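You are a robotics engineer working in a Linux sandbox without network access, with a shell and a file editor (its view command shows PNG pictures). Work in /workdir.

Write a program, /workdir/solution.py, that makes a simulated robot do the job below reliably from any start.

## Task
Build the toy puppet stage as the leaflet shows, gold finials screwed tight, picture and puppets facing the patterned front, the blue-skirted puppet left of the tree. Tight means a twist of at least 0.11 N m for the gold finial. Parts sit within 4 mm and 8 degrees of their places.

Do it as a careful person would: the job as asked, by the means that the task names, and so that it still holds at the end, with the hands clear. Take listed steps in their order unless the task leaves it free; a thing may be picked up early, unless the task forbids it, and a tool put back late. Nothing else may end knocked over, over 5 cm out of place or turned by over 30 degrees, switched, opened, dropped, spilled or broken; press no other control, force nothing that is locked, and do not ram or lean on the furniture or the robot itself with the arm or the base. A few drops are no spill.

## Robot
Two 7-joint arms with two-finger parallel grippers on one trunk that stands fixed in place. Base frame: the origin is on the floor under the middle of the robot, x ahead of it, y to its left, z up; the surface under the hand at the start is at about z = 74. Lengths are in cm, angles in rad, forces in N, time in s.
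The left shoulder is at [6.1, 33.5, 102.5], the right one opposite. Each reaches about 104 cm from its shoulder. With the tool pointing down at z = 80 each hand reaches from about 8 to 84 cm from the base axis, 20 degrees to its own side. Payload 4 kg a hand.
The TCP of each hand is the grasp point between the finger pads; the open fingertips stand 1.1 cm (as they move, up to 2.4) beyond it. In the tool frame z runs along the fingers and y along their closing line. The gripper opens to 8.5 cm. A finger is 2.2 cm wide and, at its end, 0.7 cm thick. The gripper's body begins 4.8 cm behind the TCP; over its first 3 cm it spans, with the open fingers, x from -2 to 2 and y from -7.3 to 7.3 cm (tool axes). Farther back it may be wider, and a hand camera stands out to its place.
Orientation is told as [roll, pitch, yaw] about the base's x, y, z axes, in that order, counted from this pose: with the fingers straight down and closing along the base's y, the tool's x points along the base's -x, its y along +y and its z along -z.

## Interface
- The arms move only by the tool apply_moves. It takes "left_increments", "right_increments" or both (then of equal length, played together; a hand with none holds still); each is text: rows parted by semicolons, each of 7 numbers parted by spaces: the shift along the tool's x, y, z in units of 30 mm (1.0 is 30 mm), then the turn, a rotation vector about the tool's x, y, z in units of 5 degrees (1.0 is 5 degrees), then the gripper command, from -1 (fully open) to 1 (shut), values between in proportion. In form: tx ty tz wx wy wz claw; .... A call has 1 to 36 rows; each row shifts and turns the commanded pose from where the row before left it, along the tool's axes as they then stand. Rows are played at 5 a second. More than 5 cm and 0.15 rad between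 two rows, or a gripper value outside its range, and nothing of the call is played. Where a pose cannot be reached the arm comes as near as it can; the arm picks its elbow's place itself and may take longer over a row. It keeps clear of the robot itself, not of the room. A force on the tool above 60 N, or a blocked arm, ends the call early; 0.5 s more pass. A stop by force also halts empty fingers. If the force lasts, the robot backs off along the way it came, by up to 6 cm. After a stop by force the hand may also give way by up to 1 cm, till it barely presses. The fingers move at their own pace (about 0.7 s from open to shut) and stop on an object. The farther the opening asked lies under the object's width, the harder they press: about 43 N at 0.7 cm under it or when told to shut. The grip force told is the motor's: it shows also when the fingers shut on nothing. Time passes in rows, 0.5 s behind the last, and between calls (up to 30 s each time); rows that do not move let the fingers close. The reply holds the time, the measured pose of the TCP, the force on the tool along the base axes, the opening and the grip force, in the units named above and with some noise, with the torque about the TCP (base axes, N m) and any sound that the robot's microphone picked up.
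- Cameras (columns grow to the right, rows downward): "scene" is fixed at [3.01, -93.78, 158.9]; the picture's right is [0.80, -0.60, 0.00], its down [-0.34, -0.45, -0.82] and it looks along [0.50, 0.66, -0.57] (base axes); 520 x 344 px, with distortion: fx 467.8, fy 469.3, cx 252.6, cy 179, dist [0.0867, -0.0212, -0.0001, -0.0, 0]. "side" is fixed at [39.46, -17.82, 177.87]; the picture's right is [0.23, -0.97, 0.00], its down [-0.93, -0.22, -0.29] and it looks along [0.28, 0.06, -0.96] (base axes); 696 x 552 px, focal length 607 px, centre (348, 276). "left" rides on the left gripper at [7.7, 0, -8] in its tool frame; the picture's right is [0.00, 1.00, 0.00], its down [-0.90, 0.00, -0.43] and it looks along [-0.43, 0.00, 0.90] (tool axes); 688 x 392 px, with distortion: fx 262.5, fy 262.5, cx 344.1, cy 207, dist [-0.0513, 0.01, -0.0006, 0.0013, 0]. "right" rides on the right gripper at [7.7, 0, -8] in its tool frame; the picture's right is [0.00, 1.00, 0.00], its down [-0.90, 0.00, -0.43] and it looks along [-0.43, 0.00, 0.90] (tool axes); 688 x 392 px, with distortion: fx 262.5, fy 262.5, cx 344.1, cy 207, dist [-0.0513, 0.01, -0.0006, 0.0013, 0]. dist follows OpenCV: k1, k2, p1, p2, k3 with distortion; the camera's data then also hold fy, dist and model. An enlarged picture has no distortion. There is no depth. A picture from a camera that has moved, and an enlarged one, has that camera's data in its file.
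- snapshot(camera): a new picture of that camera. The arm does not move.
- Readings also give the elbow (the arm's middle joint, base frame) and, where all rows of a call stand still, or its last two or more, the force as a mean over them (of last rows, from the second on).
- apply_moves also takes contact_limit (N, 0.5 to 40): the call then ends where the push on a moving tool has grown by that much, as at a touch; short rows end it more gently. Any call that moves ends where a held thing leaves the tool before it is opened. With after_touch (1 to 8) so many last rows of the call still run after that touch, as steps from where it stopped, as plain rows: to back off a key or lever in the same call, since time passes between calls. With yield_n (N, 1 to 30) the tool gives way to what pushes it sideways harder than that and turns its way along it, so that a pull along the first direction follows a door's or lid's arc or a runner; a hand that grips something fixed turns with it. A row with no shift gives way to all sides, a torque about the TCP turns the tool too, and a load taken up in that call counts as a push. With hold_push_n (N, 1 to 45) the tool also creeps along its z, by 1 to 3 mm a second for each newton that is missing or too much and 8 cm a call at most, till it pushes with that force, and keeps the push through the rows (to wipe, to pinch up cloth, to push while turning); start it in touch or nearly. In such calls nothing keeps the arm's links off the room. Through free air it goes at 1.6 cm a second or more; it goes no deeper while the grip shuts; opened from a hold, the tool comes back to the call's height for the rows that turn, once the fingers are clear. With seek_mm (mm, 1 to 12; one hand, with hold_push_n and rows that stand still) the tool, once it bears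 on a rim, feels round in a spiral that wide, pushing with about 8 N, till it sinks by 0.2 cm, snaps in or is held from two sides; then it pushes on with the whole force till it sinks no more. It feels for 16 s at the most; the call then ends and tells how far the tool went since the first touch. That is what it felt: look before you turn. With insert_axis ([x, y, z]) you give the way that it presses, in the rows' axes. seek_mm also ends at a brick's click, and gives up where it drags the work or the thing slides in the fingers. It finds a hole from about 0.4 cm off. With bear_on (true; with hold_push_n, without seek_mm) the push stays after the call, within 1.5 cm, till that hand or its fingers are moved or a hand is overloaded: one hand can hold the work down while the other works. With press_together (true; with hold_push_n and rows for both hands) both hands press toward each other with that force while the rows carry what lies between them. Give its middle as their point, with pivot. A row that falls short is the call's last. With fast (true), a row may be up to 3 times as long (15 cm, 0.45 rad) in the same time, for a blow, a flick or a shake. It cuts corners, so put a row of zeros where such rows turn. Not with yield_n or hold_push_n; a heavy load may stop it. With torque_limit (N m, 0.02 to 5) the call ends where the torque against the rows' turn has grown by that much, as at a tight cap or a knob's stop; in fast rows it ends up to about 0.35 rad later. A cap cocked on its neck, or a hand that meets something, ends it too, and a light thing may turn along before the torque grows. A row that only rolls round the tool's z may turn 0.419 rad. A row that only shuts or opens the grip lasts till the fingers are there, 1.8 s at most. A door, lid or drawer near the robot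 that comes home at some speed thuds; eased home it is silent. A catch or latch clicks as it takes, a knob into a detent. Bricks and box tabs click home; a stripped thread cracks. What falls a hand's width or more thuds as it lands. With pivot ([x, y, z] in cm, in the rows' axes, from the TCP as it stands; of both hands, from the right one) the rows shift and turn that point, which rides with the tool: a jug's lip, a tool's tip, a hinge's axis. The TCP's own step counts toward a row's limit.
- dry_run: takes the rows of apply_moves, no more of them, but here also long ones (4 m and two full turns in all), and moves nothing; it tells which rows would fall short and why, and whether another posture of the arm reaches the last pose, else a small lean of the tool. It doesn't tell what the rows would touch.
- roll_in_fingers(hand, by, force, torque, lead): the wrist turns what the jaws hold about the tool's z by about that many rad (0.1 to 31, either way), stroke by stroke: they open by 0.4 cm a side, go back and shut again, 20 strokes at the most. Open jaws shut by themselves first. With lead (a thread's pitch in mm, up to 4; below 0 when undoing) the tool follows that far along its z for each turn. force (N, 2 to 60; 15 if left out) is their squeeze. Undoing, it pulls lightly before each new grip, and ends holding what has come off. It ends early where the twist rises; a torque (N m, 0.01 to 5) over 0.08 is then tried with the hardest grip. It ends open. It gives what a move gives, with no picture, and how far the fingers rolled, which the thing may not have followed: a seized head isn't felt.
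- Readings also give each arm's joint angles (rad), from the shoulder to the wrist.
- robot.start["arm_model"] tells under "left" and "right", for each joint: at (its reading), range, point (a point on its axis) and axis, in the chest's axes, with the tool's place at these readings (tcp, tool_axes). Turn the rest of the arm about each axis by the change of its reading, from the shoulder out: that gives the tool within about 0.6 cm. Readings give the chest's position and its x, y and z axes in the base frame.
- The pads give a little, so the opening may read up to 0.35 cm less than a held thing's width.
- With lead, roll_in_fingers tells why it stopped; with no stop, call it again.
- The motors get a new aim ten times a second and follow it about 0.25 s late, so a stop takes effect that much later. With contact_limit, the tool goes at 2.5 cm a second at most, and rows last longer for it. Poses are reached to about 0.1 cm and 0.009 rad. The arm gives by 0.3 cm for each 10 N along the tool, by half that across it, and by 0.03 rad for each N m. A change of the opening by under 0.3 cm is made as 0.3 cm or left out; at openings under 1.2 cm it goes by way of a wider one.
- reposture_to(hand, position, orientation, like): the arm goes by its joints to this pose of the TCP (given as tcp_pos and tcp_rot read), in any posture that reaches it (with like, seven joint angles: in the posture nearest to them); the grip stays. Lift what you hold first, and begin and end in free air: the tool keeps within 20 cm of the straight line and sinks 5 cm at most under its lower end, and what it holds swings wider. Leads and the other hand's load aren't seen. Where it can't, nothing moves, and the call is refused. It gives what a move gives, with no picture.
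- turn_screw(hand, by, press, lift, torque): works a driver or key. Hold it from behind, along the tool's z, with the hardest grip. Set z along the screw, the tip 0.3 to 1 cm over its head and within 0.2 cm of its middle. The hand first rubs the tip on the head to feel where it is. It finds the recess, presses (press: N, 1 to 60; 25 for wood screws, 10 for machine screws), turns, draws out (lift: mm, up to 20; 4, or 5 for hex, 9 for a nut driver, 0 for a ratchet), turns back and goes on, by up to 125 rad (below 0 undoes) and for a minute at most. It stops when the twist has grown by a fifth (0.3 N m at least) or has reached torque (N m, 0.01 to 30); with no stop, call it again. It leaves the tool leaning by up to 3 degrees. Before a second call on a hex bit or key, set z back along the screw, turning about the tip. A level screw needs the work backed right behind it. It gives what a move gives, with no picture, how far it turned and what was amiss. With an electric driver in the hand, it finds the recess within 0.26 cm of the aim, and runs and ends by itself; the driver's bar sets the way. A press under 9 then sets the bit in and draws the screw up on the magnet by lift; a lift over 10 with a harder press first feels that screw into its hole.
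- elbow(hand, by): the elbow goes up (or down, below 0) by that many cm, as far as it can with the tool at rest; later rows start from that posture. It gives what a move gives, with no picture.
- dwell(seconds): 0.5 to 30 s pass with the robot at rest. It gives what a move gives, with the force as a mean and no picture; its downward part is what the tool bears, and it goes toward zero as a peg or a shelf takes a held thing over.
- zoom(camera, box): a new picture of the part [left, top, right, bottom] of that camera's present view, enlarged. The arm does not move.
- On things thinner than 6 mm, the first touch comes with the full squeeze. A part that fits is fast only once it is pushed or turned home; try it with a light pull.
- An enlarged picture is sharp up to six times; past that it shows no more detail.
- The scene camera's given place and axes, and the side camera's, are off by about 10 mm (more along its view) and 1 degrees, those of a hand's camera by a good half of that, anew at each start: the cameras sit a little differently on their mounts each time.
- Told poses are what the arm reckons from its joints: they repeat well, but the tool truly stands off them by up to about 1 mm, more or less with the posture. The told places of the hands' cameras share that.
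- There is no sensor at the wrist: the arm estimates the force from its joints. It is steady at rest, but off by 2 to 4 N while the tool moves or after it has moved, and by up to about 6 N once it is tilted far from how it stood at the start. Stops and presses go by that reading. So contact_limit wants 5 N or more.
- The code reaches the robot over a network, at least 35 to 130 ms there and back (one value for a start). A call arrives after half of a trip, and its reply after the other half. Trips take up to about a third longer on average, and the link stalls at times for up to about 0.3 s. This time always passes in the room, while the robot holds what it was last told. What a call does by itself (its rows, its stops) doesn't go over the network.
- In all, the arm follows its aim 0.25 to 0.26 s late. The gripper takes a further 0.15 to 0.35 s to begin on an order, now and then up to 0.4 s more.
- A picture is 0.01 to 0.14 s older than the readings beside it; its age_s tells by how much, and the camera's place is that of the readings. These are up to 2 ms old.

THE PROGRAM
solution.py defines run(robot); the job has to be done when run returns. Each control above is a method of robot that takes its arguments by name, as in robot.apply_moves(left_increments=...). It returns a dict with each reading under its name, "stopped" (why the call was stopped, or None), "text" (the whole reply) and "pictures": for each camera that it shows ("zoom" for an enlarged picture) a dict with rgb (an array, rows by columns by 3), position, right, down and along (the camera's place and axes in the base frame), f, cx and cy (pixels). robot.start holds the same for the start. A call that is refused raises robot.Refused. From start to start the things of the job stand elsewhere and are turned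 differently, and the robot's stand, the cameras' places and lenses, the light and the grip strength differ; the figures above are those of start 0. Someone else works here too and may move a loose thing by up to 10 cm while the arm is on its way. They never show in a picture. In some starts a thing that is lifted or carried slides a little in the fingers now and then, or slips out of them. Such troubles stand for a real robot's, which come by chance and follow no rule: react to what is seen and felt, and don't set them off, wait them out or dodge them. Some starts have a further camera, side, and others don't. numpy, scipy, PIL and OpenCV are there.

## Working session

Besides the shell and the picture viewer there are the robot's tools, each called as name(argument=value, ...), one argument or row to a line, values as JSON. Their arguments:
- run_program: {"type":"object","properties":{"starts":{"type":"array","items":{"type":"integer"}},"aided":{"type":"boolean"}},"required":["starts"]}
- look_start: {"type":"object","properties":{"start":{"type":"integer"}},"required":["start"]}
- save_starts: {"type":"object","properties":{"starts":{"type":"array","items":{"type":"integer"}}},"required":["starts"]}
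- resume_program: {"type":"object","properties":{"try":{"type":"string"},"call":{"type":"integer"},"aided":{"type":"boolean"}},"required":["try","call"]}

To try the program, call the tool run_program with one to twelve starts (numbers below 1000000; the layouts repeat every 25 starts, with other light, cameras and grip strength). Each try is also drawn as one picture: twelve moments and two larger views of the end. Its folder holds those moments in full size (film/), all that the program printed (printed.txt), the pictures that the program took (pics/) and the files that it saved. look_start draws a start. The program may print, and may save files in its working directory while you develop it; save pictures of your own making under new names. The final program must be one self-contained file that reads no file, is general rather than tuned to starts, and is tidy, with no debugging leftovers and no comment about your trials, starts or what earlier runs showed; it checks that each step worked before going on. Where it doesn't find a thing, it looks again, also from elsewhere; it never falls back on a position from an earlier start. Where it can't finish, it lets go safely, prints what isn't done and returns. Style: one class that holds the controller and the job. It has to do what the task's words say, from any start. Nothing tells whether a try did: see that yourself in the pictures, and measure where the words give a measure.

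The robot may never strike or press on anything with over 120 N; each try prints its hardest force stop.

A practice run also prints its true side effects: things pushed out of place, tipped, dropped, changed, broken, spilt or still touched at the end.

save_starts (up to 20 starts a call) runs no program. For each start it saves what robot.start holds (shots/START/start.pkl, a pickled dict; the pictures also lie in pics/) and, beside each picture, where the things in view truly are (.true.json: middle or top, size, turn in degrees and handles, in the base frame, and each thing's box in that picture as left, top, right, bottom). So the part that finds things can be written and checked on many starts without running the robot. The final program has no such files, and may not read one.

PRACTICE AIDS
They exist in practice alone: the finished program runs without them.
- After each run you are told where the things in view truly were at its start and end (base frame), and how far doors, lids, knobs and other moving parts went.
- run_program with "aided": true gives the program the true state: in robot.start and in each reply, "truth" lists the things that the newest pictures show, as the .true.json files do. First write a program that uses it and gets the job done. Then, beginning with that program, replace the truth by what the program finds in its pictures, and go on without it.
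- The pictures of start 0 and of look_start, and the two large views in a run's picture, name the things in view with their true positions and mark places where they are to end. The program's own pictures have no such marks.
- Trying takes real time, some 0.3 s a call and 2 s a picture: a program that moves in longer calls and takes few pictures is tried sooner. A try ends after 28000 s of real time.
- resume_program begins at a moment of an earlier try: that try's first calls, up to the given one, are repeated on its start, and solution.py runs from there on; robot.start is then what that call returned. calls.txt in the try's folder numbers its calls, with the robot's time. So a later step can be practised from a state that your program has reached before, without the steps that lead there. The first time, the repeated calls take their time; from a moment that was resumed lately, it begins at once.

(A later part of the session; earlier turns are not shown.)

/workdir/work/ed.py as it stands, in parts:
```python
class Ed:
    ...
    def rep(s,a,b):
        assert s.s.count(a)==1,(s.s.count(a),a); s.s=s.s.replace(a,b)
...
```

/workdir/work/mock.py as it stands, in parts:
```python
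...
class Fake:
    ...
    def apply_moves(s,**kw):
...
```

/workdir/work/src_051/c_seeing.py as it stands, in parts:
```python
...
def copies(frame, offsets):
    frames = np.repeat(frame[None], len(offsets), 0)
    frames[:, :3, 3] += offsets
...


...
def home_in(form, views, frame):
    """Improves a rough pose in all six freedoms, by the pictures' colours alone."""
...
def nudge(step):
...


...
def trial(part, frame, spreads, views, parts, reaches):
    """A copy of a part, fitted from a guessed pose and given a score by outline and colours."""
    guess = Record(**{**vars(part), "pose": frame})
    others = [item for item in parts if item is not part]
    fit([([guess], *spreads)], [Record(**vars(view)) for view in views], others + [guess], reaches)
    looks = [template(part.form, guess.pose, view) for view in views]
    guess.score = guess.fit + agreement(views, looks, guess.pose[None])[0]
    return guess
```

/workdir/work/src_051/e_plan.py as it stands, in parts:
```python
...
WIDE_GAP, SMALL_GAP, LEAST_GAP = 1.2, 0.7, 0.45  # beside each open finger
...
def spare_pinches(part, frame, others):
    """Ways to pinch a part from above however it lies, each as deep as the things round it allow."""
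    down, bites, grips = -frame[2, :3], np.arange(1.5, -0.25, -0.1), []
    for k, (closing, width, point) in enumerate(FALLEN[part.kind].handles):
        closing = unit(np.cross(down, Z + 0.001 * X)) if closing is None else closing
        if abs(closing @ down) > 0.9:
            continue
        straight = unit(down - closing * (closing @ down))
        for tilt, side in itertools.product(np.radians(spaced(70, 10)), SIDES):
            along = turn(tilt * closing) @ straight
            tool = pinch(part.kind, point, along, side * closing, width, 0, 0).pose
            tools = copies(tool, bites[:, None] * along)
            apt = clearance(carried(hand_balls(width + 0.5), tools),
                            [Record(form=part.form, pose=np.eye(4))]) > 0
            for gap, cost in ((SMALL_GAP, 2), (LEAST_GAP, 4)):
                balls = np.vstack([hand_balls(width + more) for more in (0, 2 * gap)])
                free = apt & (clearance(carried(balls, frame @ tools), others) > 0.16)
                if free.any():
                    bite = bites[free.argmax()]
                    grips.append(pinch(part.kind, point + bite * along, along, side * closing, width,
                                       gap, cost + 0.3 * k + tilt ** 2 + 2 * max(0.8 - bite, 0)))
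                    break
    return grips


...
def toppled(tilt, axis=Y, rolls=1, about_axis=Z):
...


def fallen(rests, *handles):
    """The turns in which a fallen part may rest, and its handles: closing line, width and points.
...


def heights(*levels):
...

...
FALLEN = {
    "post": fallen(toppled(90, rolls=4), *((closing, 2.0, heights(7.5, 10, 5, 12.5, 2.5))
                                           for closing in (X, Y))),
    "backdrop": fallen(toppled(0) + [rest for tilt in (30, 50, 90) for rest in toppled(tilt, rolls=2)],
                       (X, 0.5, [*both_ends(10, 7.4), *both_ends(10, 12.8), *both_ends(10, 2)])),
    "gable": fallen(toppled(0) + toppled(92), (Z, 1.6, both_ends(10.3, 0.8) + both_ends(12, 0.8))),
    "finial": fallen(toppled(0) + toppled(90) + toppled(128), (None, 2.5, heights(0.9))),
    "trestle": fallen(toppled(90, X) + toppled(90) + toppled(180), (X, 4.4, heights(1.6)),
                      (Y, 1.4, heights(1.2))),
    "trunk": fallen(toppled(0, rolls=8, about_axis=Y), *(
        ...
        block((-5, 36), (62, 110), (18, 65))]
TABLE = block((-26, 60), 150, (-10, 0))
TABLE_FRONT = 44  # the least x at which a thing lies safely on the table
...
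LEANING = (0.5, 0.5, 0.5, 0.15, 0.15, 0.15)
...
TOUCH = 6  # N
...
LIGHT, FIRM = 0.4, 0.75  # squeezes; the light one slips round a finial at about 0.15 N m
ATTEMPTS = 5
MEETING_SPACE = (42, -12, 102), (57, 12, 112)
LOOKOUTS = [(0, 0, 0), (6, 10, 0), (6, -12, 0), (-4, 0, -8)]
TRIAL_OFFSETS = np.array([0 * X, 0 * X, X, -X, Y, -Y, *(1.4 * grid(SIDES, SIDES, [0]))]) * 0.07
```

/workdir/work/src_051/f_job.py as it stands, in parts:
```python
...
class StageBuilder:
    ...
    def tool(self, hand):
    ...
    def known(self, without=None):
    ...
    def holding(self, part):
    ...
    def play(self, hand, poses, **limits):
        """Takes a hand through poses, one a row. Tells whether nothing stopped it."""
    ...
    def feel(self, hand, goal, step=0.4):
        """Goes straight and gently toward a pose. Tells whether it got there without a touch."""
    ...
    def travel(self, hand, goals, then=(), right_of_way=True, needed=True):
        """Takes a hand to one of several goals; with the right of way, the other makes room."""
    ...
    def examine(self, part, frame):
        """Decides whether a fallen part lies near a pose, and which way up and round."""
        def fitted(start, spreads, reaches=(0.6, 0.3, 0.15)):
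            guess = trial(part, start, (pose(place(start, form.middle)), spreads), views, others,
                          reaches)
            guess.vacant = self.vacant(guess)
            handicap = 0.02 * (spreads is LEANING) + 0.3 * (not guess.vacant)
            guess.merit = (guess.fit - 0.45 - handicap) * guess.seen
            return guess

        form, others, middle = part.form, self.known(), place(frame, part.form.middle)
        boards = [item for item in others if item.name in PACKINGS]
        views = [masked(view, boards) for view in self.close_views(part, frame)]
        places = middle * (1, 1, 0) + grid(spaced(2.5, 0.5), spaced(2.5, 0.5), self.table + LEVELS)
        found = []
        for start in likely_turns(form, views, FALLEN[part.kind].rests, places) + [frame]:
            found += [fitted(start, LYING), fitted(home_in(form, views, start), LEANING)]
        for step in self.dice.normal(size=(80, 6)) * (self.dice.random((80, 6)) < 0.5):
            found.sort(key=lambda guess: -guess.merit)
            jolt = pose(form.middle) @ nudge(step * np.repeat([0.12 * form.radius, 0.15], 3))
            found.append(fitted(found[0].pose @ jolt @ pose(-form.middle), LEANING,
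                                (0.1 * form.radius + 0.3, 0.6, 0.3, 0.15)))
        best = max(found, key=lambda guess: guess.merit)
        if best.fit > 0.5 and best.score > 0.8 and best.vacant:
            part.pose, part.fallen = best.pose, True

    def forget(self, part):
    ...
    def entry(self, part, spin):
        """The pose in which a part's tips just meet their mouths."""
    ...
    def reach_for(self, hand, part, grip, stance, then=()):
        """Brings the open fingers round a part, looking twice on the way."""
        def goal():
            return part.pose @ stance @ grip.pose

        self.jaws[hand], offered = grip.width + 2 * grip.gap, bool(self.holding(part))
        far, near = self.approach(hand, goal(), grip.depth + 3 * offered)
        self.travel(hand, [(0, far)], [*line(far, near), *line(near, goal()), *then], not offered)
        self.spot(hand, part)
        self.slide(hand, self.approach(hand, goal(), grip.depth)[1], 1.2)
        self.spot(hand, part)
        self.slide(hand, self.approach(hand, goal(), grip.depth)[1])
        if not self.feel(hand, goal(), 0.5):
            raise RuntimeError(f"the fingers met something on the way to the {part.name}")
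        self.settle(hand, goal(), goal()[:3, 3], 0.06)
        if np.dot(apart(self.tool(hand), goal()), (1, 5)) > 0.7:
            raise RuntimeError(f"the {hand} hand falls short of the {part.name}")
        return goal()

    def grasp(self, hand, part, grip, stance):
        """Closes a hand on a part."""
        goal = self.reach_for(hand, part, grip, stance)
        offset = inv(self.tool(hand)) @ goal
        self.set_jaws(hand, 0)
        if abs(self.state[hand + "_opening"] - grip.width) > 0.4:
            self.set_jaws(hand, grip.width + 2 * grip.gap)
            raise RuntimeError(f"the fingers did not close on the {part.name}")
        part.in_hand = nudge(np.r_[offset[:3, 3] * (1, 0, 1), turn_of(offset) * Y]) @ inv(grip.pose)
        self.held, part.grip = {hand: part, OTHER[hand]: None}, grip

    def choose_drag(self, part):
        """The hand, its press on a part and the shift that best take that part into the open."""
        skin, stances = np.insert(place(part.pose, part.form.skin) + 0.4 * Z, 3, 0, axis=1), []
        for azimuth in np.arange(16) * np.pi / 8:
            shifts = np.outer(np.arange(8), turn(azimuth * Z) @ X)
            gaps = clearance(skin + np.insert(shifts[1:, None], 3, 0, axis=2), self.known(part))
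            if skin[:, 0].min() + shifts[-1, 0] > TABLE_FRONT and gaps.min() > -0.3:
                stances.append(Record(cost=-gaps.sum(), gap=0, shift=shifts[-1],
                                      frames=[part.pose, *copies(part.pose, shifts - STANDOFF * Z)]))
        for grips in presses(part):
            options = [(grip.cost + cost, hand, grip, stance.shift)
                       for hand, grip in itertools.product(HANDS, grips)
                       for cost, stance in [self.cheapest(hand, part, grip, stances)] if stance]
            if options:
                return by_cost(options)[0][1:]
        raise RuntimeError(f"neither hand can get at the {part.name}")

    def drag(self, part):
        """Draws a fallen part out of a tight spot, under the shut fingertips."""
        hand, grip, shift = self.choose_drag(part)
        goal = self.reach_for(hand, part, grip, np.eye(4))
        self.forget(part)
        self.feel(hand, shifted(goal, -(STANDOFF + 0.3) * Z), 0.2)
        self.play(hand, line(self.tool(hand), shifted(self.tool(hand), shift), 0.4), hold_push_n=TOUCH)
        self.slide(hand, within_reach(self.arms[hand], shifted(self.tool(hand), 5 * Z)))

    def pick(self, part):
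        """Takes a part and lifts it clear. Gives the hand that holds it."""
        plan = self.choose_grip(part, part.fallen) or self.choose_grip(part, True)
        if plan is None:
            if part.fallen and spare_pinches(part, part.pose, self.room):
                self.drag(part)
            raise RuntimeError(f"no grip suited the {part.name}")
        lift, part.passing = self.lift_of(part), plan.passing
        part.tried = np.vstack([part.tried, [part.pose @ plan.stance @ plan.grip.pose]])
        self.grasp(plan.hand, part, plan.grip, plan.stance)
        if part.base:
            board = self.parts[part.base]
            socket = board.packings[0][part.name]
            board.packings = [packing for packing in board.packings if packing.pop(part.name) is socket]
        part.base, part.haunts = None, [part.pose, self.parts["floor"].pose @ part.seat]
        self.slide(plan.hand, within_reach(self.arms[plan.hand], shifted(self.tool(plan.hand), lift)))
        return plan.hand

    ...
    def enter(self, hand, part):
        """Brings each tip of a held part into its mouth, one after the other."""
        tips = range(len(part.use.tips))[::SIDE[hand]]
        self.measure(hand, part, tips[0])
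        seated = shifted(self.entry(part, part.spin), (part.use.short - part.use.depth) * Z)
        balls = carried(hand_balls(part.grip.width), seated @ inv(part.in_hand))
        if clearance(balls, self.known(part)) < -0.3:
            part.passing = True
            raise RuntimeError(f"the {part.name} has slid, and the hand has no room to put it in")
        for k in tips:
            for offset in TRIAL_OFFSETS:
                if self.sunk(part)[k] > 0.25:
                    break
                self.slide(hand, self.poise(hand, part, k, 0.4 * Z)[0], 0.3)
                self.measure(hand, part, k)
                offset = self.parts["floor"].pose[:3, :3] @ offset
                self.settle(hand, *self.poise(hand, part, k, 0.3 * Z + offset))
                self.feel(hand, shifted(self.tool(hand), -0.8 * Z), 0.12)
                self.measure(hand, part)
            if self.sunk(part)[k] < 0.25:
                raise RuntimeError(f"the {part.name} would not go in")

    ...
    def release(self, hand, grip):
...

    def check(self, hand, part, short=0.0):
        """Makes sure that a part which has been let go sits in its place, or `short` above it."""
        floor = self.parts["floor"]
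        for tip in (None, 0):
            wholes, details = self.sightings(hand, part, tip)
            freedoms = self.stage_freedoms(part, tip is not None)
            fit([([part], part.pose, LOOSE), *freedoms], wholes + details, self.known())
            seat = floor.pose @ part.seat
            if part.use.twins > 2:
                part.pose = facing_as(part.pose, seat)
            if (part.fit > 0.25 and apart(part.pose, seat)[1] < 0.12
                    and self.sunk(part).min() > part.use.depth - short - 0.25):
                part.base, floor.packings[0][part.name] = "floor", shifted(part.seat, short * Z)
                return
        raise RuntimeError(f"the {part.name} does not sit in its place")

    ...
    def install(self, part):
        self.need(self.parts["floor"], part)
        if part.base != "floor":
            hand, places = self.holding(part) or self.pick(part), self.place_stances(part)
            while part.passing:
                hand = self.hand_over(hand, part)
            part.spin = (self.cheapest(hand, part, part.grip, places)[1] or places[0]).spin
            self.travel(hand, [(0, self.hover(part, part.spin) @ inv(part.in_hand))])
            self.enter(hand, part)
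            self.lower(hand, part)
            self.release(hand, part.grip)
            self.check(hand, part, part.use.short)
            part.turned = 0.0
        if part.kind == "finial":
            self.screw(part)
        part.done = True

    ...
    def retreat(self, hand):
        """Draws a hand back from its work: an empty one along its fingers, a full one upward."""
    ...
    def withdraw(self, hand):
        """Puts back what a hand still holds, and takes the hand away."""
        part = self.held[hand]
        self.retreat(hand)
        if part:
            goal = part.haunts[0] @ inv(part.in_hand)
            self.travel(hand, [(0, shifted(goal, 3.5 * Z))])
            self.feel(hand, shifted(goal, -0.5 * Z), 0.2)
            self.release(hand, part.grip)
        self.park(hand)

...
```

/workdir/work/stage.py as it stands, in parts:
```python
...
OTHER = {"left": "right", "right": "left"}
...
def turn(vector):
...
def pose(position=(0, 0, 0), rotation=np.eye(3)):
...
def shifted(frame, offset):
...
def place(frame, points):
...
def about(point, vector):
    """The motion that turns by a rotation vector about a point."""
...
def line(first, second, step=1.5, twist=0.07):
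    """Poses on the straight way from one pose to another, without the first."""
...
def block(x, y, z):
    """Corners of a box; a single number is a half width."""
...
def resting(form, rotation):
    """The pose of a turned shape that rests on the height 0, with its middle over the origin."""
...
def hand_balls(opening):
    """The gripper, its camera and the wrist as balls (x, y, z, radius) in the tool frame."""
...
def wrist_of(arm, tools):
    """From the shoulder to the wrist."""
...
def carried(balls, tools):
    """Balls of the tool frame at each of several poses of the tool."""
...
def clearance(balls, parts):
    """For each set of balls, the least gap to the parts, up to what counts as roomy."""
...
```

```bash
cd /workdir/work; cat mock.py; cat devrun.py
```

```text
"""kinematic mock: checks planning on all layouts without pictures"""
import sys,time,copy,traceback
from off import *
import stage
class Fake:
    class Refused(Exception): pass
    def __init__(s,n):
        s.start=pickle.load(open('/workdir/shots/%d/start.pkl'%n,'rb')); st=s.start
        chest=pose(st['chest position'],np.transpose(st['chest axes']))
        s.arms={h:arm_of(st['arm_model'][h],chest) for h in HANDS}; s.q={h:np.array(st[h+'_joint angles']) for h in HANDS}
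        s.cmd={h:forward(s.arms[h],s.q[h])[0] for h in HANDS}; s.open={h:8.5 for h in HANDS}; s.t=0; s.width={h:0 for h in HANDS}; s.calls=0; s.worst=0; s.elbows=0; s.reps=0; s.wide={h:Record(**{**vars(a),'low':a.low-.1,'high':a.high+.1}) for h,a in s.arms.items()}
    def reply(s,stopped=None):
        r=dict(stopped=stopped,time=s.t,text='')
        for h in HANDS:
            T=forward(s.arms[h],s.q[h])[0]; r[h+'_tcp_pos']=T[:3,3]; r[h+'_tcp_rot']=Rotation.from_matrix(T[:3,:3]@TOOL_DOWN).as_euler('xyz'); r[h+'_joint angles']=s.q[h].copy(); r[h+'_opening']=s.open[h]; r[h+'_torque']=r[h+'_ft_force']=np.zeros(3)
        return r
    def elbow(s,hand,by):
        a=s.arms[hand]; q=s.q[hand]; s.t+=2; s.elbows+=1
        z0=forward(a,q)[1][3,2]
        for _ in range(200):
            if forward(a,q)[1][3,2]>z0+by: break
            T,P,A=forward(a,q); J=np.c_[np.cross(A,T[:3,3]-P),30*A].T; n=np.linalg.svd(J)[2][-1]*.02
            up=[forward(a,q+k*n)[1][3,2]-P[3,2] for k in(1,-1)]
            if max(up)<.002: break
            t=follow(a,q+n*(1 if up[0]>up[1] else -1),[s.cmd[hand]])
            if t is None or (np.minimum(t[-1]-a.low,a.high-t[-1])<.07).any(): break
            q=t[-1]
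        s.q[hand]=q; return s.reply()
    def reposture_to(s,hand,position,orientation,like):
        s.t+=15; s.reps+=1; s.q[hand]=np.array(like); s.cmd[hand]=forward(s.arms[hand],s.q[hand])[0]; return s.reply()
    def apply_moves(s,**kw):
        s.calls+=1
        for h in HANDS:
            if h+'_increments' not in kw: continue
            rows=[np.array(r.split(),float) for r in kw[h+'_increments'].split(';')]; assert len(rows)<=36
            for r in rows:
                assert norm(r[:3])*3<=5 and np.radians(norm(r[3:6])*5)<=(.419 if norm(r[3:5])<1e-4 else .15),r
                goal=s.cmd[h]@pose(r[:3]*3,turn(np.radians(r[3:6]*5))); tr=follow(s.wide[h],s.q[h],line(s.cmd[h],goal,.6,.025)+[goal])
                if tr is None: print('   !! falls short',h,s.q[h]); return s.reply()
                s.q[h]=tr[-1]; s.cmd[h]=goal; s.t+=max(.2,norm(r[:3])*3/2.5 if 'contact_limit' in kw else 0); s.worst=max(s.worst,strain(s.arms[h],s.q[h]))
                w=max((1-r[6])/2*8.5,s.width[h]); 
                if abs(w-s.open[h])>.3 and len(rows)==1: s.t+=.8
                s.open[h]=w
        s.t+=.65; return s.reply()
RANGES={'leaflet':((10,19),(-4,5),(-11,8)),'post holder':((-4.5,9),(26,35),(-36,36)),'figure holder':((-3,9),(-37.5,-28),(-24,24)),'gable':((-16,-9),(1,14),(-24,24)),'trunk':((-18,-14),(-28,-20),(-18,10)),'right finial':((-20,-4),(18,38),(-36,36)),'left finial':((-20,-2),(32,44),(-36,36))}
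def random_layout(T,rng):
    F=T['floor']; out={'floor':F}; P=[Record(form=SHAPES['floor'],pose=F)]
    for k,r in RANGES.items():
        form=SHAPES[k.split()[-1] if 'finial' in k else k]
        for _ in range(999):
            x,y,a=(rng.uniform(*v) for v in r); G=F@pose((x,y,0),turn(np.radians(a)*Z)); G[2,3]=T[k][2,3]
            if 'finial' in k and rng.random()<.3: G=shifted(G,turn(rng.uniform(0,7)*Z)@X*rng.uniform(3,10))
            Q=[Record(form=form,pose=G)]+[Record(form=SHAPES[n if n in SHAPES else n.split()[-1]],pose=G@S) for n,S in PACKINGS.get(k,[{}])[0].items()]
            sk=np.insert(np.vstack([place(q.pose,q.form.skin) for q in Q]),3,0,axis=1)
            if clearance(sk,P)>(1.5 if 'finial' in k else .3) and all(clearance(np.insert(place(p.pose,p.form.skin),3,0,axis=1),Q)>.3 for p in P): break
        out[k]=G; P+=Q
    return out
class Mock(StageBuilder):
    def __init__(s,n):
        super().__init__(Fake(n%25)); s.n=n; s.state=s.robot.reply(); s.bias={h:np.zeros(3) for h in HANDS}; s.pics=0; s.log=[]
        P=layout(n); by=lambda k:[p.pose for p in P if p.kind==k]; T={k:by(k)[0] for k in('floor','post holder','figure holder','gable','trunk')}
        T['right finial'],T['left finial']=by('finial'); rng=np.random.default_rng(n)
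        T['leaflet']=T['floor']@pose((rng.uniform(14,17),rng.uniform(-3,3),-2.4),turn(rng.uniform(-.15,.15)*Z)); s.T=T
        if n>=1000: s.T=random_layout(T,rng)
    def photo(s,hand,points=None): s.pics+=1; return Record(hand=hand,pose=s.camera(hand))
    def search(s,part,views):
        part.pose=s.T[part.name].copy(); part.fit=1
        if part.packings: part.packings=[dict(part.packings[0])]; s.tidy(part)
        return True
    def stroke(s,hand,part,sq,tools):
        super().stroke(hand,part,sq,tools); part.true=min(getattr(part,'true',0)+(len(tools)-1)*STROKE_STEP,THREAD+.7)
    def flutes(s,hand,part): return np.array([np.exp(1j*FLUTES*getattr(part,'true',0))])
    def confirm(s,*a): pass
    def choose_stroke(s,part,f):
        t=time.process_time(); r=super().choose_stroke(part,f); s.robot.width[r[0]]=2.5; s.log.append('      stroke %s n %d z %s %.1fs'%(r[0],len(r[2]),r[1].pose[:3,2].round(2),time.process_time()-t)); return r
    def spot(s,hand,part,*a): s.pics+=1
    def grasp(s,hand,part,grip,stance):
        s.robot.width[hand]=grip.width; super().grasp(hand,part,grip,stance)
    def choose_grip(s,part,anyhow):
        t=time.process_time(); p=super().choose_grip(part,anyhow)
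        if p is None: return p
        p.cost=p.grip.cost
        if not part.fallen and (anyhow or p.grip.gap<1): print('   NOTE',part.name,anyhow,p.passing,p.grip.gap)
        T=s.entry(part,0)@p.grip.pose; T=inv(s.parts['floor'].pose)@T
        s.log.append('%-13s %-5s cost %4.1f at %s z %s cam %s  %.1fs'%(part.name,p.hand,p.cost,p.grip.pose[:3,3].round(1),T[:3,2].round(2),T[:3,0].round(1),time.process_time()-t)); return p
    def watch(s,hand,marks,earlier,needed):
        t=time.process_time(); t0=s.robot.t; ok=super().watch(hand,marks,earlier,needed); d=s.camera(hand)[:3,3]-marks.mean(0)
        s.log.append('      watch %s az %4.0f el %2.0f d %2.0f seen %.2f own %d  %.1fs cpu %.1f'%(hand,np.degrees(np.arctan2(d[1],d[0])),np.degrees(np.arcsin(d[2]/norm(d))),norm(d),s.visible(s.camera(hand)[:3,3],marks,s.robot_balls(OTHER[hand])),len(earlier),s.robot.t-t0,time.process_time()-t)+' %s doubt %.1f'%(ok,doubt([*earlier,unit(d)]))); return ok
    def check(s,hand,part,short=0):
        f=s.parts['floor']; f.packings[0][part.name]=shifted(part.seat,short*Z); s.tidy(f)
    def release(s,hand,*a):
        s.robot.width[hand]=0; super().release(hand,*a)
def nofit(freedoms,*a,**k):
    for g,_,_ in freedoms:
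        for p in g: p.fit=1; p.seen=20
stage.fit=nofit; stage.trial=lambda p,f,*a:Record(pose=f,score=1.5,fit=.7); stage.match=lambda form,views,frames,*a,**k:(0,frames[len(frames)//2]); stage.template=lambda *a,**k:0; stage.agreement=lambda *a:[1]
def note(*a):
    e=sys.exc_info()[1]
    if e is not None: print('   TROUBLE',e,'<'.join(f.name for f in traceback.extract_tb(e.__traceback__)[::-1][:6]))
stage.print=note
if __name__=='__main__':
    for n in eval(sys.argv[1]):
        t=time.process_time(); m=Mock(n); err=''
        try: m.build()
        except Exception as e: err=repr(e)+' '+'<'.join(f.name for f in traceback.extract_tb(e.__traceback__)[::-1])+(traceback.format_exc() if not isinstance(e,RuntimeError) else '')
        if len(sys.argv)>2: print('\n'.join(m.log))
        print(n,'sim %.0f s, calls %d pics %d cpu %.0f strain %.1f elbows %d reps %d'%(m.robot.t,m.robot.calls,m.pics,time.process_time()-t,m.robot.worst,m.robot.elbows,m.robot.reps),sum(p.done for p in m.parts.values()),err,m.log[-1] if err and m.log else '',flush=True)
"""development wrapper: logs, overlays, truth comparison, checkpoints"""
import os
os.environ['OMP_NUM_THREADS']=os.environ['OPENBLAS_NUM_THREADS']='1'
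import sys,time,pickle,traceback,functools
import stage
from off import *
cv2.setNumThreads(1)
LOG=open('log.txt','w'); B=None; OVERLAY=True; _fit=stage.fit
def rel(T):
    f=B.parts['floor'].pose; T=T if f is None else inv(f)@T
    return '%s %s'%(T[:3,3].round(2),np.degrees(turn_of(T)).round(1))
def vs_truth(p):
    if not B.truth or p.pose is None: return ''
    c=place(p.pose,p.form.middle); best=None
    for t in B.truth:
        if KIND.get(t['name'],[0])[0]==p.kind:
            d=c-np.array(t['centre'])
            if best is None or norm(d)<norm(best[0]): best=d,t
    if not best: return ' (no truth)'
    d,t=best; return ' err %s yaw %.0f tilt %.0f/%s'%(d.round(2),(np.degrees(heading(p.pose))-t['yaw']-90+90)%180-90,np.degrees(np.arccos(min(1,p.pose[2,2]))),t['tilt'])
def fit(freedoms,views,parts,*a,**k):
    if traceback.extract_stack()[-2].name=='trial': return _fit(freedoms,views,parts,*a,**k)
    before={p.name:p.pose.copy() for g,_,_ in freedoms for p in g}; who=traceback.extract_stack()[-2].name; heads=[]
    rec=dict(who=who,views=[v.n for v in views],freedoms=[([p.name for p in g],f.copy(),np.array(sp)) for g,f,sp in freedoms],poses={p.name:p.pose.copy() for p in parts},kinds={p.name:p.kind for p in parts},args=a[:1],truth=B.truth,tools={h:B.tool(h) for h in HANDS})
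    r=_fit(freedoms,views,parts,*a,**k)
    rec['after']={p.name:p.pose.copy() for p in parts}; pickle.dump(rec,open('views/f%03d_%s.pkl'%(B.n,who),'wb'))
    for g,_,_ in freedoms:
        p=g[0] if len(g)==1 else next((q for q in g if q.base is None),g[0])
        if p not in heads: heads.append(p)
    for p in heads:
        m=p.form.middle; B.say('fit/%s %s: fit %.2f seen %.0f moved %s %s%s'%(who,p.name,p.fit,p.seen,(place(p.pose,m)-place(before[p.name],m)).round(2),np.degrees(turn_of(p.pose@inv(before[p.name]))).round(1),vs_truth(p)))
    if OVERLAY:
        ims=[]
        for v in views:
            v.rgb=np.uint8(np.clip(v.image*B.grey[v.hand],0,255)); ims.append(draw(v,[p for p in parts if in_view(p,v)],parts)); del v.rgb
        H=max(i.shape[0] for i in ims); W=max(i.shape[1] for i in ims); ims=[np.pad(i,((0,H-i.shape[0]),(0,W-i.shape[1]),(0,0))) for i in ims]; cols=2 if len(ims)<5 else 3
        while len(ims)%cols and len(ims)>1: ims.append(ims[0]*0)
        cv2.imwrite('o%03d_%s_%s.jpg'%(B.n,who,heads[0].name.replace(' ','_')),np.vstack([np.hstack(ims[i:i+cols]) for i in range(0,len(ims),cols)]),[1,85])
    return r
stage.fit=fit
_trial=stage.trial
def trial(part,frame,*a):
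    g=_trial(part,frame,*a); who=traceback.extract_stack()[-2].name
    if who in('examine','fitted'): B.trials.append(g)
    elif who!='guesses':
        m=part.form.middle; B.say('trial/%s %s %.2f fit %.2f at %s %s'%(who,part.name,g.score,g.fit,(place(g.pose,m)-place(part.pose,m)).round(2),np.degrees(turn_of(g.pose@inv(part.pose))).round(0)))
    return g
stage.trial=trial
class Stop(BaseException): pass
class Dev(StageBuilder):
    n=0; truth=None; depth=0; STOP=None; VERB=True
    def say(s,*a): print('%3d %6.1f %s'%(s.n,s.state['time'],' '*s.depth),*a,flush=True,file=LOG)
    def call(s,control,**k):
        s.n+=1
        try: return super().call(control,**k)
        finally:
            r=s.state
            if r.get('truth'): s.truth=r['truth']['things'] if isinstance(r['truth'],dict) else r['truth']
            if r.get('truth') and control=='zoom':
                kinds=[p.kind for p in s.held.values() if p]; vars(s).setdefault('places',{}); first=s.n<50
                for t in s.truth:
                    old=s.places.setdefault(t['name'],[])
                    if KIND.get(t['name'],[0])[0] not in kinds and all(norm(np.subtract(t['centre'],c))>.45 for c in old):
                        old.append(t['centre'])
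                        if not first: s.say('TRUTH',t['name'],t['centre'],t.get('yaw'),t.get('tilt'))
            extra=[l for l in r['text'].split('\n') if l and not l.startswith(('left','right','chest','time','truth','picture')) and 'picture' not in l]
            if control!='zoom' and (r['stopped'] or extra): s.say('  >',control,(r['stopped'] or '').split(';')[0].replace('the force on the tool changed by as much as was asked','touch'),extra if not r['stopped'] else [e for e in extra if r['stopped'] not in e],*[(h,r[h+'_ft_force']) for h in HANDS if h+'_increments' in k])
    def photo(s,hand,*a):
        v=super().photo(hand,*a); v.n=s.n; os.makedirs('views',exist_ok=True)
        pickle.dump(dict(hand=hand,pose=v.pose,f=v.f,cx=v.cx,cy=v.cy,cover=np.float16(v.cover[2::5,2::5]),grey=s.grey[hand],jpg=cv2.imencode('.jpg',np.uint8(np.clip(v.image*s.grey[hand]+.5,0,255)),[1,97,7,0x111111])[1]),open('views/%03d.pkl'%s.n,'wb')); return v
    def drive(s,hand,route):
        p=s.held[hand]; drops=vars(s).setdefault('drops',{})
        if not p or p.name not in drops: return super().drive(hand,route)
        k=drops.pop(p.name); poses=route.poses[:k+5]; steps=[inv(a)@b for a,b in zip([s.tool(hand),*poses],poses)]; op=1-2*(p.grip.width+1)/WIDEST
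        rows=[' '.join('%.5f'%v for v in(*T[:3,3]/3,*np.degrees(turn_of(T))/5,op if k<=i<k+3 else 1)) for i,T in enumerate(steps)]+['0 0 0 0 0 0 1']*3
        s.say('DROP',p.name,'at row',k); s.call('apply_moves',**{hand+'_increments':';'.join(rows)}); s.say('still held'); return False
    def save(s,tag):
        d={k:v for k,v in vars(s).items() if k not in('robot','missing')}; d['state']={k:v for k,v in s.state.items() if k!='pictures'}
        pickle.dump(d,open('c%03d_%s.pkl'%(s.n,tag.replace(' ','_')),'wb'))
def traced(name,after=None,save=False):
    f=getattr(StageBuilder,name,None)
    if f is None: return
    def g(s,*a,**k):
        tag=' '.join(x if isinstance(x,str) else x.name for x in a if isinstance(x,str) or hasattr(x,'name'))
        if save:
            s.save(name+'_'+tag)
            if s.STOP==name+' '+tag: raise Stop()
        if not after: s.say(name,tag)
        s.depth+=1
        try: r=f(s,*a,**k)
        finally: s.depth-=1
        if after: s.say(name,tag,after(s,r,*a))
        return r
    setattr(Dev,name,g)
def tips(s,r,hand,part,*a):
    F=s.parts['floor'].pose[:3,:3]; return 'tips-mouths %s part %s force %s'%(((place(part.pose,part.use.tips)-s.mouths(part))@F).round(2).tolist(),rel(part.pose),s.state[hand+'_ft_force'])
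for n in('install','screw','recover','inspect'): traced(n,save=True)
for n in('enter','lower','release','park','unwind','find','pick','withdraw','retreat','search','forget','rummage','hand_over','close_views','drag'): traced(n)
traced('measure',tips)
traced('choose_drag',lambda s,r,p:'%s at %s z %s shift %s'%(r[0],(p.pose@r[1].pose)[:3,3].round(1),(p.pose@r[1].pose)[:3,2].round(2),r[2].round(1)))
traced('choose_grip',lambda s,r,p,*a:r and '%s passing %s gap %.2f cost %.1f at %s z %s x %s'%(r.hand,r.passing,r.grip.gap,r.grip.cost,r.grip.pose[:3,3].round(1),r.grip.pose[:3,2].round(2),r.grip.pose[:3,0].round(1)))
traced('set_jaws',lambda s,r,h,o:'%.2f -> %.2f %s'%(o,s.state[h+'_opening'],s.state[h+'_ft_force']))
traced('watch',lambda s,r,h,spots,*a:(lambda d:'%s az %.0f el %.0f d %.0f'%(r,np.degrees(np.arctan2(d[1],d[0])),np.degrees(np.arcsin(d[2]/norm(d))),norm(d)))(s.camera(h)[:3,3]-spots.mean(0)))
traced('stroke',lambda s,r,h,p,sq,tools:'sq %.2f angle %.0f force %s'%(sq,np.degrees((len(tools)-1)*STROKE_STEP),s.state[h+'_ft_force']))
def flute_note(s,r,h,p):
    old=vars(s).get('ripple'); s.ripple=r; t=[t for t in s.truth or [] if t['name']=='gold finial' and norm(np.subtract(t['centre'],p.pose[:3,3]))<3]
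    return 'turned %.0f'%np.degrees(p.turned-THREAD)+('' if old is None else ' phase %.1f coh %.2f'%(np.degrees(np.angle(np.vdot(old,r)))/FLUTES,abs(np.vdot(old,r))/norm(old)/norm(r)))+''.join(' TRUE z %.1f yaw %s'%(u['centre'][2],u['yaw']) for u in t)
traced('flutes',flute_note)
def note(*a):
    e=sys.exc_info()[1]
    if e is not None: B.say('TROUBLE',e,'<'.join(f.name for f in traceback.extract_tb(e.__traceback__)[::-1] if f.name!='g'))
    else: B.say('PRINT',*a)
    print(B.n,*a)
stage.print=note
traced('choose_stroke',lambda s,r,p,*a:'%s n %d z %s'%(r[0],len(r[2]),r[1].pose[:3,2].round(2)))
traced('guesses',lambda s,r,p,*a:' | '.join('%.2f %.2f (%.1f %.1f %.0f)'%(g.score,g.fit,*g.pose[:2,3],np.degrees(heading(g.pose))) for g in r))
traced('check',lambda s,r,h,p,*a:'sunk %s'%s.sunk(p).round(2)+'off %s'%(lambda D:(D[:3,3].round(2),np.degrees(turn_of(D)).round(1)))(inv(s.parts['floor'].pose@p.seat)@p.pose).__repr__())
_ex=StageBuilder.examine
def examine(s,part,frame):
    s.trials=[]; n0=s.n; s.save('examine_'+part.name); s.depth+=1
    try: _ex(s,part,frame)
    finally: s.depth-=1
    G=sorted(s.trials,key=lambda g:-(g.fit-.45)*g.seen); D=[]; s.trials=[]
    for x in G:
        if all(apart(x.pose,y.pose)[1]>.5 if part.kind!='finial' else x.pose[:3,2]@y.pose[:3,2]<.9 for y in D): D.append(x)
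    s.say('examine',part.name,'views %d-%d'%(n0+1,s.n),'n',len(G),'FOUND' if part.pose is not None else 'no',vs_truth(part),' | '.join('%.1f %.2f %.2f t%.0f'%((x.fit-.45)*x.seen,x.fit,x.score,np.degrees(np.arccos(np.clip(x.pose[2,2],-1,1)))) for x in D[:3]))
    pickle.dump(dict(frame=frame,views=s.last_views,pose=part.pose,truth=s.truth,best=G[0].pose),open('views/e%03d.pkl'%n0,'wb'))
Dev.examine=examine
_cv=Dev.close_views
def close_views(s,*a):
    V=_cv(s,*a); s.last_views=[v.n for v in V]; return V
Dev.close_views=close_views
traced('choose_takeover',None) if False else None
def start(robot,checkpoint=None,stop=None,cls=Dev):
    global B
    if checkpoint:
        import glob
        B=cls.__new__(cls); vars(B).update(pickle.load(open(glob.glob('/workdir/runs/'+checkpoint+'*')[0],'rb'))); B.robot=robot; B.state=robot.start; B.depth=0; B.dice=np.random.default_rng(0)
        for p in B.parts.values(): p.form=SHAPES[p.kind]; p.use=HANDLING.get(p.kind)
    else: B=cls(robot)
    B.STOP=stop; return B
def guarded(f,*a):
    t=time.time()
    try: f(*a)
    except Stop: B.say('stop')
    except Exception as e: traceback.print_exc(file=LOG); print(B.n,repr(e))
    import resource
    B.say('end: cpu %.0f s, real %.0f s, mem %d MB'%(time.process_time(),time.time()-t,resource.getrusage(0).ru_maxrss/1024))
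```

```bash
cd /workdir/work; python - <<'PY'
from ed import Ed
with Ed('src/e_plan.py') as e:
    e.rep('''    "trestle": fallen(toppled(90, X) + toppled(90) + toppled(180), (X, 4.4, heights(1.6)),
                      (Y, 1.4, heights(1.2))),''','''    "trestle": fallen(toppled(90, X) + toppled(90) + toppled(180) + toppled(0),
                      (X, 4.4, heights(1.6)), (Y, 1.4, heights(1.2))),''')
    e.rep("np.arange(1.5, -0.25, -0.1)","np.arange(1.5, 0.05, -0.1)")
    e.rep("TABLE = block((-26, 60), 150, (-10, 0))","TABLE = block((-26, 60), 150, (-10, -0.2))")
    e.rep("ATTEMPTS = 5\n","ATTEMPTS, GOES = 7, 3  # at a step, and with one grip\n")
    e.rep("MEETING_SPACE = (42, -12, 102), (57, 12, 112)\n","MEETING_SPACE = (42, -12, 102), (57, 12, 112)\nLAYING_SPACE = (50, -45, -np.pi), (70, 30, np.pi)  # x, y and turn\n")
with Ed('src/f_job.py') as e:
    e.rep('''        for step in self.dice.normal(size=(80, 6)) * (self.dice.random((80, 6)) < 0.5):
            found.sort(key=lambda guess: -guess.merit)
            jolt = pose(form.middle) @ nudge(step * np.repeat([0.12 * form.radius, 0.15], 3))
            found.append(fitted(found[0].pose @ jolt @ pose(-form.middle), LEANING,
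                                (0.1 * form.radius + 0.3, 0.6, 0.3, 0.15)))
        best = max(found, key=lambda guess: guess.merit)
        if best.fit > 0.5 and best.score > 0.8 and best.vacant:
            part.pose, part.fallen = best.pose, True
''','''        for flip in [best().pose @ about(form.middle, np.pi * axis) for axis in (X, Y, Z)]:
            found.append(fitted(home_in(form, views, flip), LEANING))
        for step in self.dice.normal(size=(80, 6)) * (self.dice.random((80, 6)) < 0.5):
            jolt = pose(form.middle) @ nudge(step * np.repeat([0.12 * form.radius, 0.15], 3))
            found.append(fitted(best().pose @ jolt @ pose(-form.middle), LEANING,
                                (0.1 * form.radius + 0.3, 0.6, 0.3, 0.15)))
        if best().fit > 0.5 and best().score > 0.8 and best().vacant:
            part.pose, part.fallen = best().pose, True
''')
    e.rep('''            return guess

        form, others, middle''','''            return guess

        def best():
            return max(found, key=lambda guess: guess.merit)

        form, others, middle''')
    e.rep('''        for azimuth in np.arange(16) * np.pi / 8:
            shifts = np.outer(np.arange(8), turn(azimuth * Z) @ X)
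            gaps = clearance(skin + np.insert(shifts[1:, None], 3, 0, axis=2), self.known(part))
            if skin[:, 0].min() + shifts[-1, 0] > TABLE_FRONT and gaps.min() > -0.3:
                stances.append(Record(cost=-gaps.sum(), gap=0, shift=shifts[-1],
''','''        for way in (turn(azimuth * Z) @ X for azimuth in np.arange(16) * np.pi / 8):
            shifts = np.outer(np.arange(8), way)
            gaps = clearance(skin + np.insert(shifts[1:, None], 3, 0, axis=2), self.known(part))
            rolls = any(abs(way @ (part.pose @ axle)[:3, 2]) < 0.85 for axle in part.use.axles)
            if skin[:, 0].min() + shifts[-1, 0] > TABLE_FRONT and gaps.min() > -0.3 and not rolls:
                stances.append(Record(cost=5 * way[0] - gaps.sum(), gap=0, shift=shifts[-1],
''')
    e.rep('''        self.play(hand, line(self.tool(hand), shifted(self.tool(hand), shift), 0.4), hold_push_n=TOUCH)
''','''        self.play(hand, line(self.tool(hand), shifted(self.tool(hand), shift), 0.3),
                  hold_push_n=TOUCH, contact_limit=2.5 * TOUCH)
''')
    e.rep('''        part.tried = np.vstack([part.tried, [part.pose @ plan.stance @ plan.grip.pose]])
''','')
    e.rep('''        self.jaws[hand], offered = grip.width + 2 * grip.gap, bool(self.holding(part))
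''','''        self.jaws[hand], offered = grip.width + 2 * grip.gap, bool(self.holding(part))
        part.tried = np.vstack([part.tried, [goal()]])
''')
    e.rep('''        self.held, part.grip = {hand: part, OTHER[hand]: None}, grip
''','''        self.held, part.grip, part.goes = {hand: part, OTHER[hand]: None}, grip, 0
''')
    e.rep('''        seated = shifted(self.entry(part, part.spin), (part.use.short - part.use.depth) * Z)
        balls = carried(hand_balls(part.grip.width), seated @ inv(part.in_hand))
        if clearance(balls, self.known(part)) < -0.3:
            part.passing = True
            raise RuntimeError(f"the {part.name} has slid, and the hand has no room to put it in")
''','''        arm, rises = self.arms[hand], np.outer((0, part.use.short - part.use.depth), Z)
        tools = copies(self.entry(part, part.spin) @ inv(part.in_hand), rises)
        if (clearance(carried(hand_balls(part.grip.width), tools[1]), self.known(part)) < -0.3
                or norm(wrist_of(arm, tools), axis=1).max() > arm.reach + 0.8):
            part.passing = True
            raise RuntimeError(f"the {part.name} has slid too far in the fingers to be put in")
''')
    e.rep('''    def check(self, hand, part, short=0.0):''','''    def lay_down(self, hand, part):
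        """Lays a held part on a free spot of the table or, failing that, puts it where it stood."""
        others, skin = self.known(part), np.insert(part.form.skin, 3, 0, axis=1)
        balls, options = hand_balls(part.grip.width + 2 * SMALL_GAP), [(30, part.haunts[0])]
        for rest in FALLEN[part.kind].rests:
            for x, y, yaw in self.dice.uniform(*LAYING_SPACE, (200, 3)):
                frame = pose((x, y, self.table), turn(yaw * Z)) @ resting(part.form, rest)
                room = clearance(carried(skin, frame), others)[0]
                height = place(frame, part.form.middle)[2] - self.table
                if room > 1 and height < 2.8 and clearance(
                        carried(balls, frame @ inv(part.in_hand)), others + self.room) > 0.2:
                    options.append((height - 2 * room, frame))
        self.travel(hand, [(cost, shifted(frame, 3.5 * Z) @ inv(part.in_hand))
                           for cost, frame in options])
        self.feel(hand, shifted(self.tool(hand), -4 * Z), 0.2)
        self.release(hand, part.grip)
        self.forget(part)

    def check(self, hand, part, short=0.0):''')
    e.rep('''            while part.passing:
''','''            part.goes += 1
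            if part.goes > GOES:
                self.lay_down(hand, part)
                raise RuntimeError(f"the {part.name} has to be taken afresh")
            while part.passing:
''')
    e.rep('''        """Puts back what a hand still holds, and takes the hand away."""
        part = self.held[hand]
        self.retreat(hand)
        if part:
            goal = part.haunts[0] @ inv(part.in_hand)
            self.travel(hand, [(0, shifted(goal, 3.5 * Z))])
            self.feel(hand, shifted(goal, -0.5 * Z), 0.2)
            self.release(hand, part.grip)
''','''        """Puts down what a hand still holds, and takes the hand away."""
        self.retreat(hand)
        if self.held[hand]:
            self.lay_down(hand, self.held[hand])
''')
PY
sh mk.sh; grep -n "def copies" -A8 src/c_seeing.py; awk 'length>104' stage.py
cat > ../solution.py <<'EOF'
import sys; sys.path.insert(0,'/workdir/work')
from devrun import *
def run(robot):
    try:
        r=robot.apply_moves(right_increments=';'.join(['0.1 0 0 0 0 0 1']*4),hold_push_n=6,contact_limit=15); print(r['text'])
    except robot.Refused as e: print('REFUSED',e)
EOF
```

```text
114:def copies(frame, offsets):
115-    frames = np.repeat(frame[None], len(offsets), 0)
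116-    frames[:, :3, 3] += offsets
117-    return frames
118-
119-
120-def agreement(views, templates, frames):
121-    """How well the pictures bear out each of several poses of a part: about 0 to 1."""
122-    score, shown = 0, 0
```

resume_program(
  try="051_start730",
  call=1,
  aided=true,
)

```text
start 730: the program ran to its end; ended at 3 s after 1 calls; force stops 0; side effects: none; picture: runs/052_start730/film.png
truly, at the start (base frame, cm): stage floor middle [67.5, -11.0, 75.2], turned -99.0 degrees; grooved stage post middle [80.5, 20.1, 84.2], turned -116.0 degrees; black trestle middle [71.5, 24.5, 77.4], turned -116.0 degrees; grooved stage post middle [76.1, 11.1, 84.2], turned 64.0 degrees; black trestle middle [67.1, 15.5, 77.4], turned -116.0 degrees; painted backdrop middle [68.3, -44.6, 81.8], turned -103.0 degrees; carved gable middle [53.4, -4.9, 76.7], turned -98.0 degrees; green banana trunk middle [47.4, -32.0, 75.4], turned -102.0 degrees; blue-skirted little puppet middle [56.2, -50.0, 79.7], turned -103.0 degrees; leaf-shaped tree middle [60.0, -33.4, 80.0], turned -103.0 degrees; red-faced little puppet middle [58.0, -41.7, 79.7], turned -103.0 degrees; gold finial middle [57.7, 30.2, 75.5], turned -91.0 degrees; gold finial middle [51.8, 13.7, 75.5], turned -66.0 degrees; figure holder middle [62.5, -43.2, 75.1], turned -103.0 degrees; post holder middle [73.4, 18.0, 75.1], turned -116.0 degrees
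truly, at the end (base frame, cm): stage floor middle [67.5, -11.0, 75.2], turned -99.0 degrees; grooved stage post middle [80.5, 20.1, 84.2], turned -116.0 degrees; black trestle middle [71.5, 24.5, 77.4], turned -116.0 degrees; grooved stage post middle [76.1, 11.1, 84.2], turned 64.0 degrees; black trestle middle [67.1, 15.5, 77.4], turned -116.0 degrees; painted backdrop middle [68.3, -44.6, 81.8], turned -103.0 degrees; carved gable middle [53.4, -4.9, 76.7], turned -98.0 degrees; green banana trunk middle [47.4, -32.0, 75.4], turned -102.0 degrees; blue-skirted little puppet middle [56.2, -50.0, 79.7], turned -103.0 degrees; leaf-shaped tree middle [60.0, -33.4, 80.0], turned -103.0 degrees; red-faced little puppet middle [58.0, -41.7, 79.7], turned -103.0 degrees; gold finial middle [57.7, 30.2, 75.5], turned -91.0 degrees; gold finial middle [51.8, 13.7, 75.5], turned -66.0 degrees; figure holder middle [62.5, -43.2, 75.1], turned -103.0 degrees
time: 3.2
left_tcp_pos: [47.62, 15.01, 114.34]
left_tcp_rot: [-0.002, -0.27, 0.004]
left_ft_force: [-1.2, 0.5, 0.2]
left_torque: [-0.06, -0.04, -0.04]
left_opening: 8.52
left_grasp_force: 0.1
left_joint angles: [-0.201, 0.255, -0.923, 1.391, 0.379, 1.388, 2.424]
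left_elbow: [15.79, 35.81, 143.29]
right_tcp_pos: [45.53, -27.76, 104.37]
right_tcp_rot: [-0.001, -0.005, 0.002]
right_ft_force: [1.6, -0.4, 1.1]
right_torque: [0.27, 0.17, -0.1]
right_opening: 0.0
right_grasp_force: 36.2
right_joint angles: [-0.731, 0.607, -1.45, 1.583, 0.609, 1.489, 2.395]
right_elbow: [22.69, -49.52, 137.4]
right joints allow a turn about the tool's z of: [6.109, -1.047]
chest position: [0.01, 0.01, 102.46]
chest axes: [[1.0, 0.0, 0.0], [0.0, 1.0, 0.0], [0.0, 0.0, 1.0]]
```

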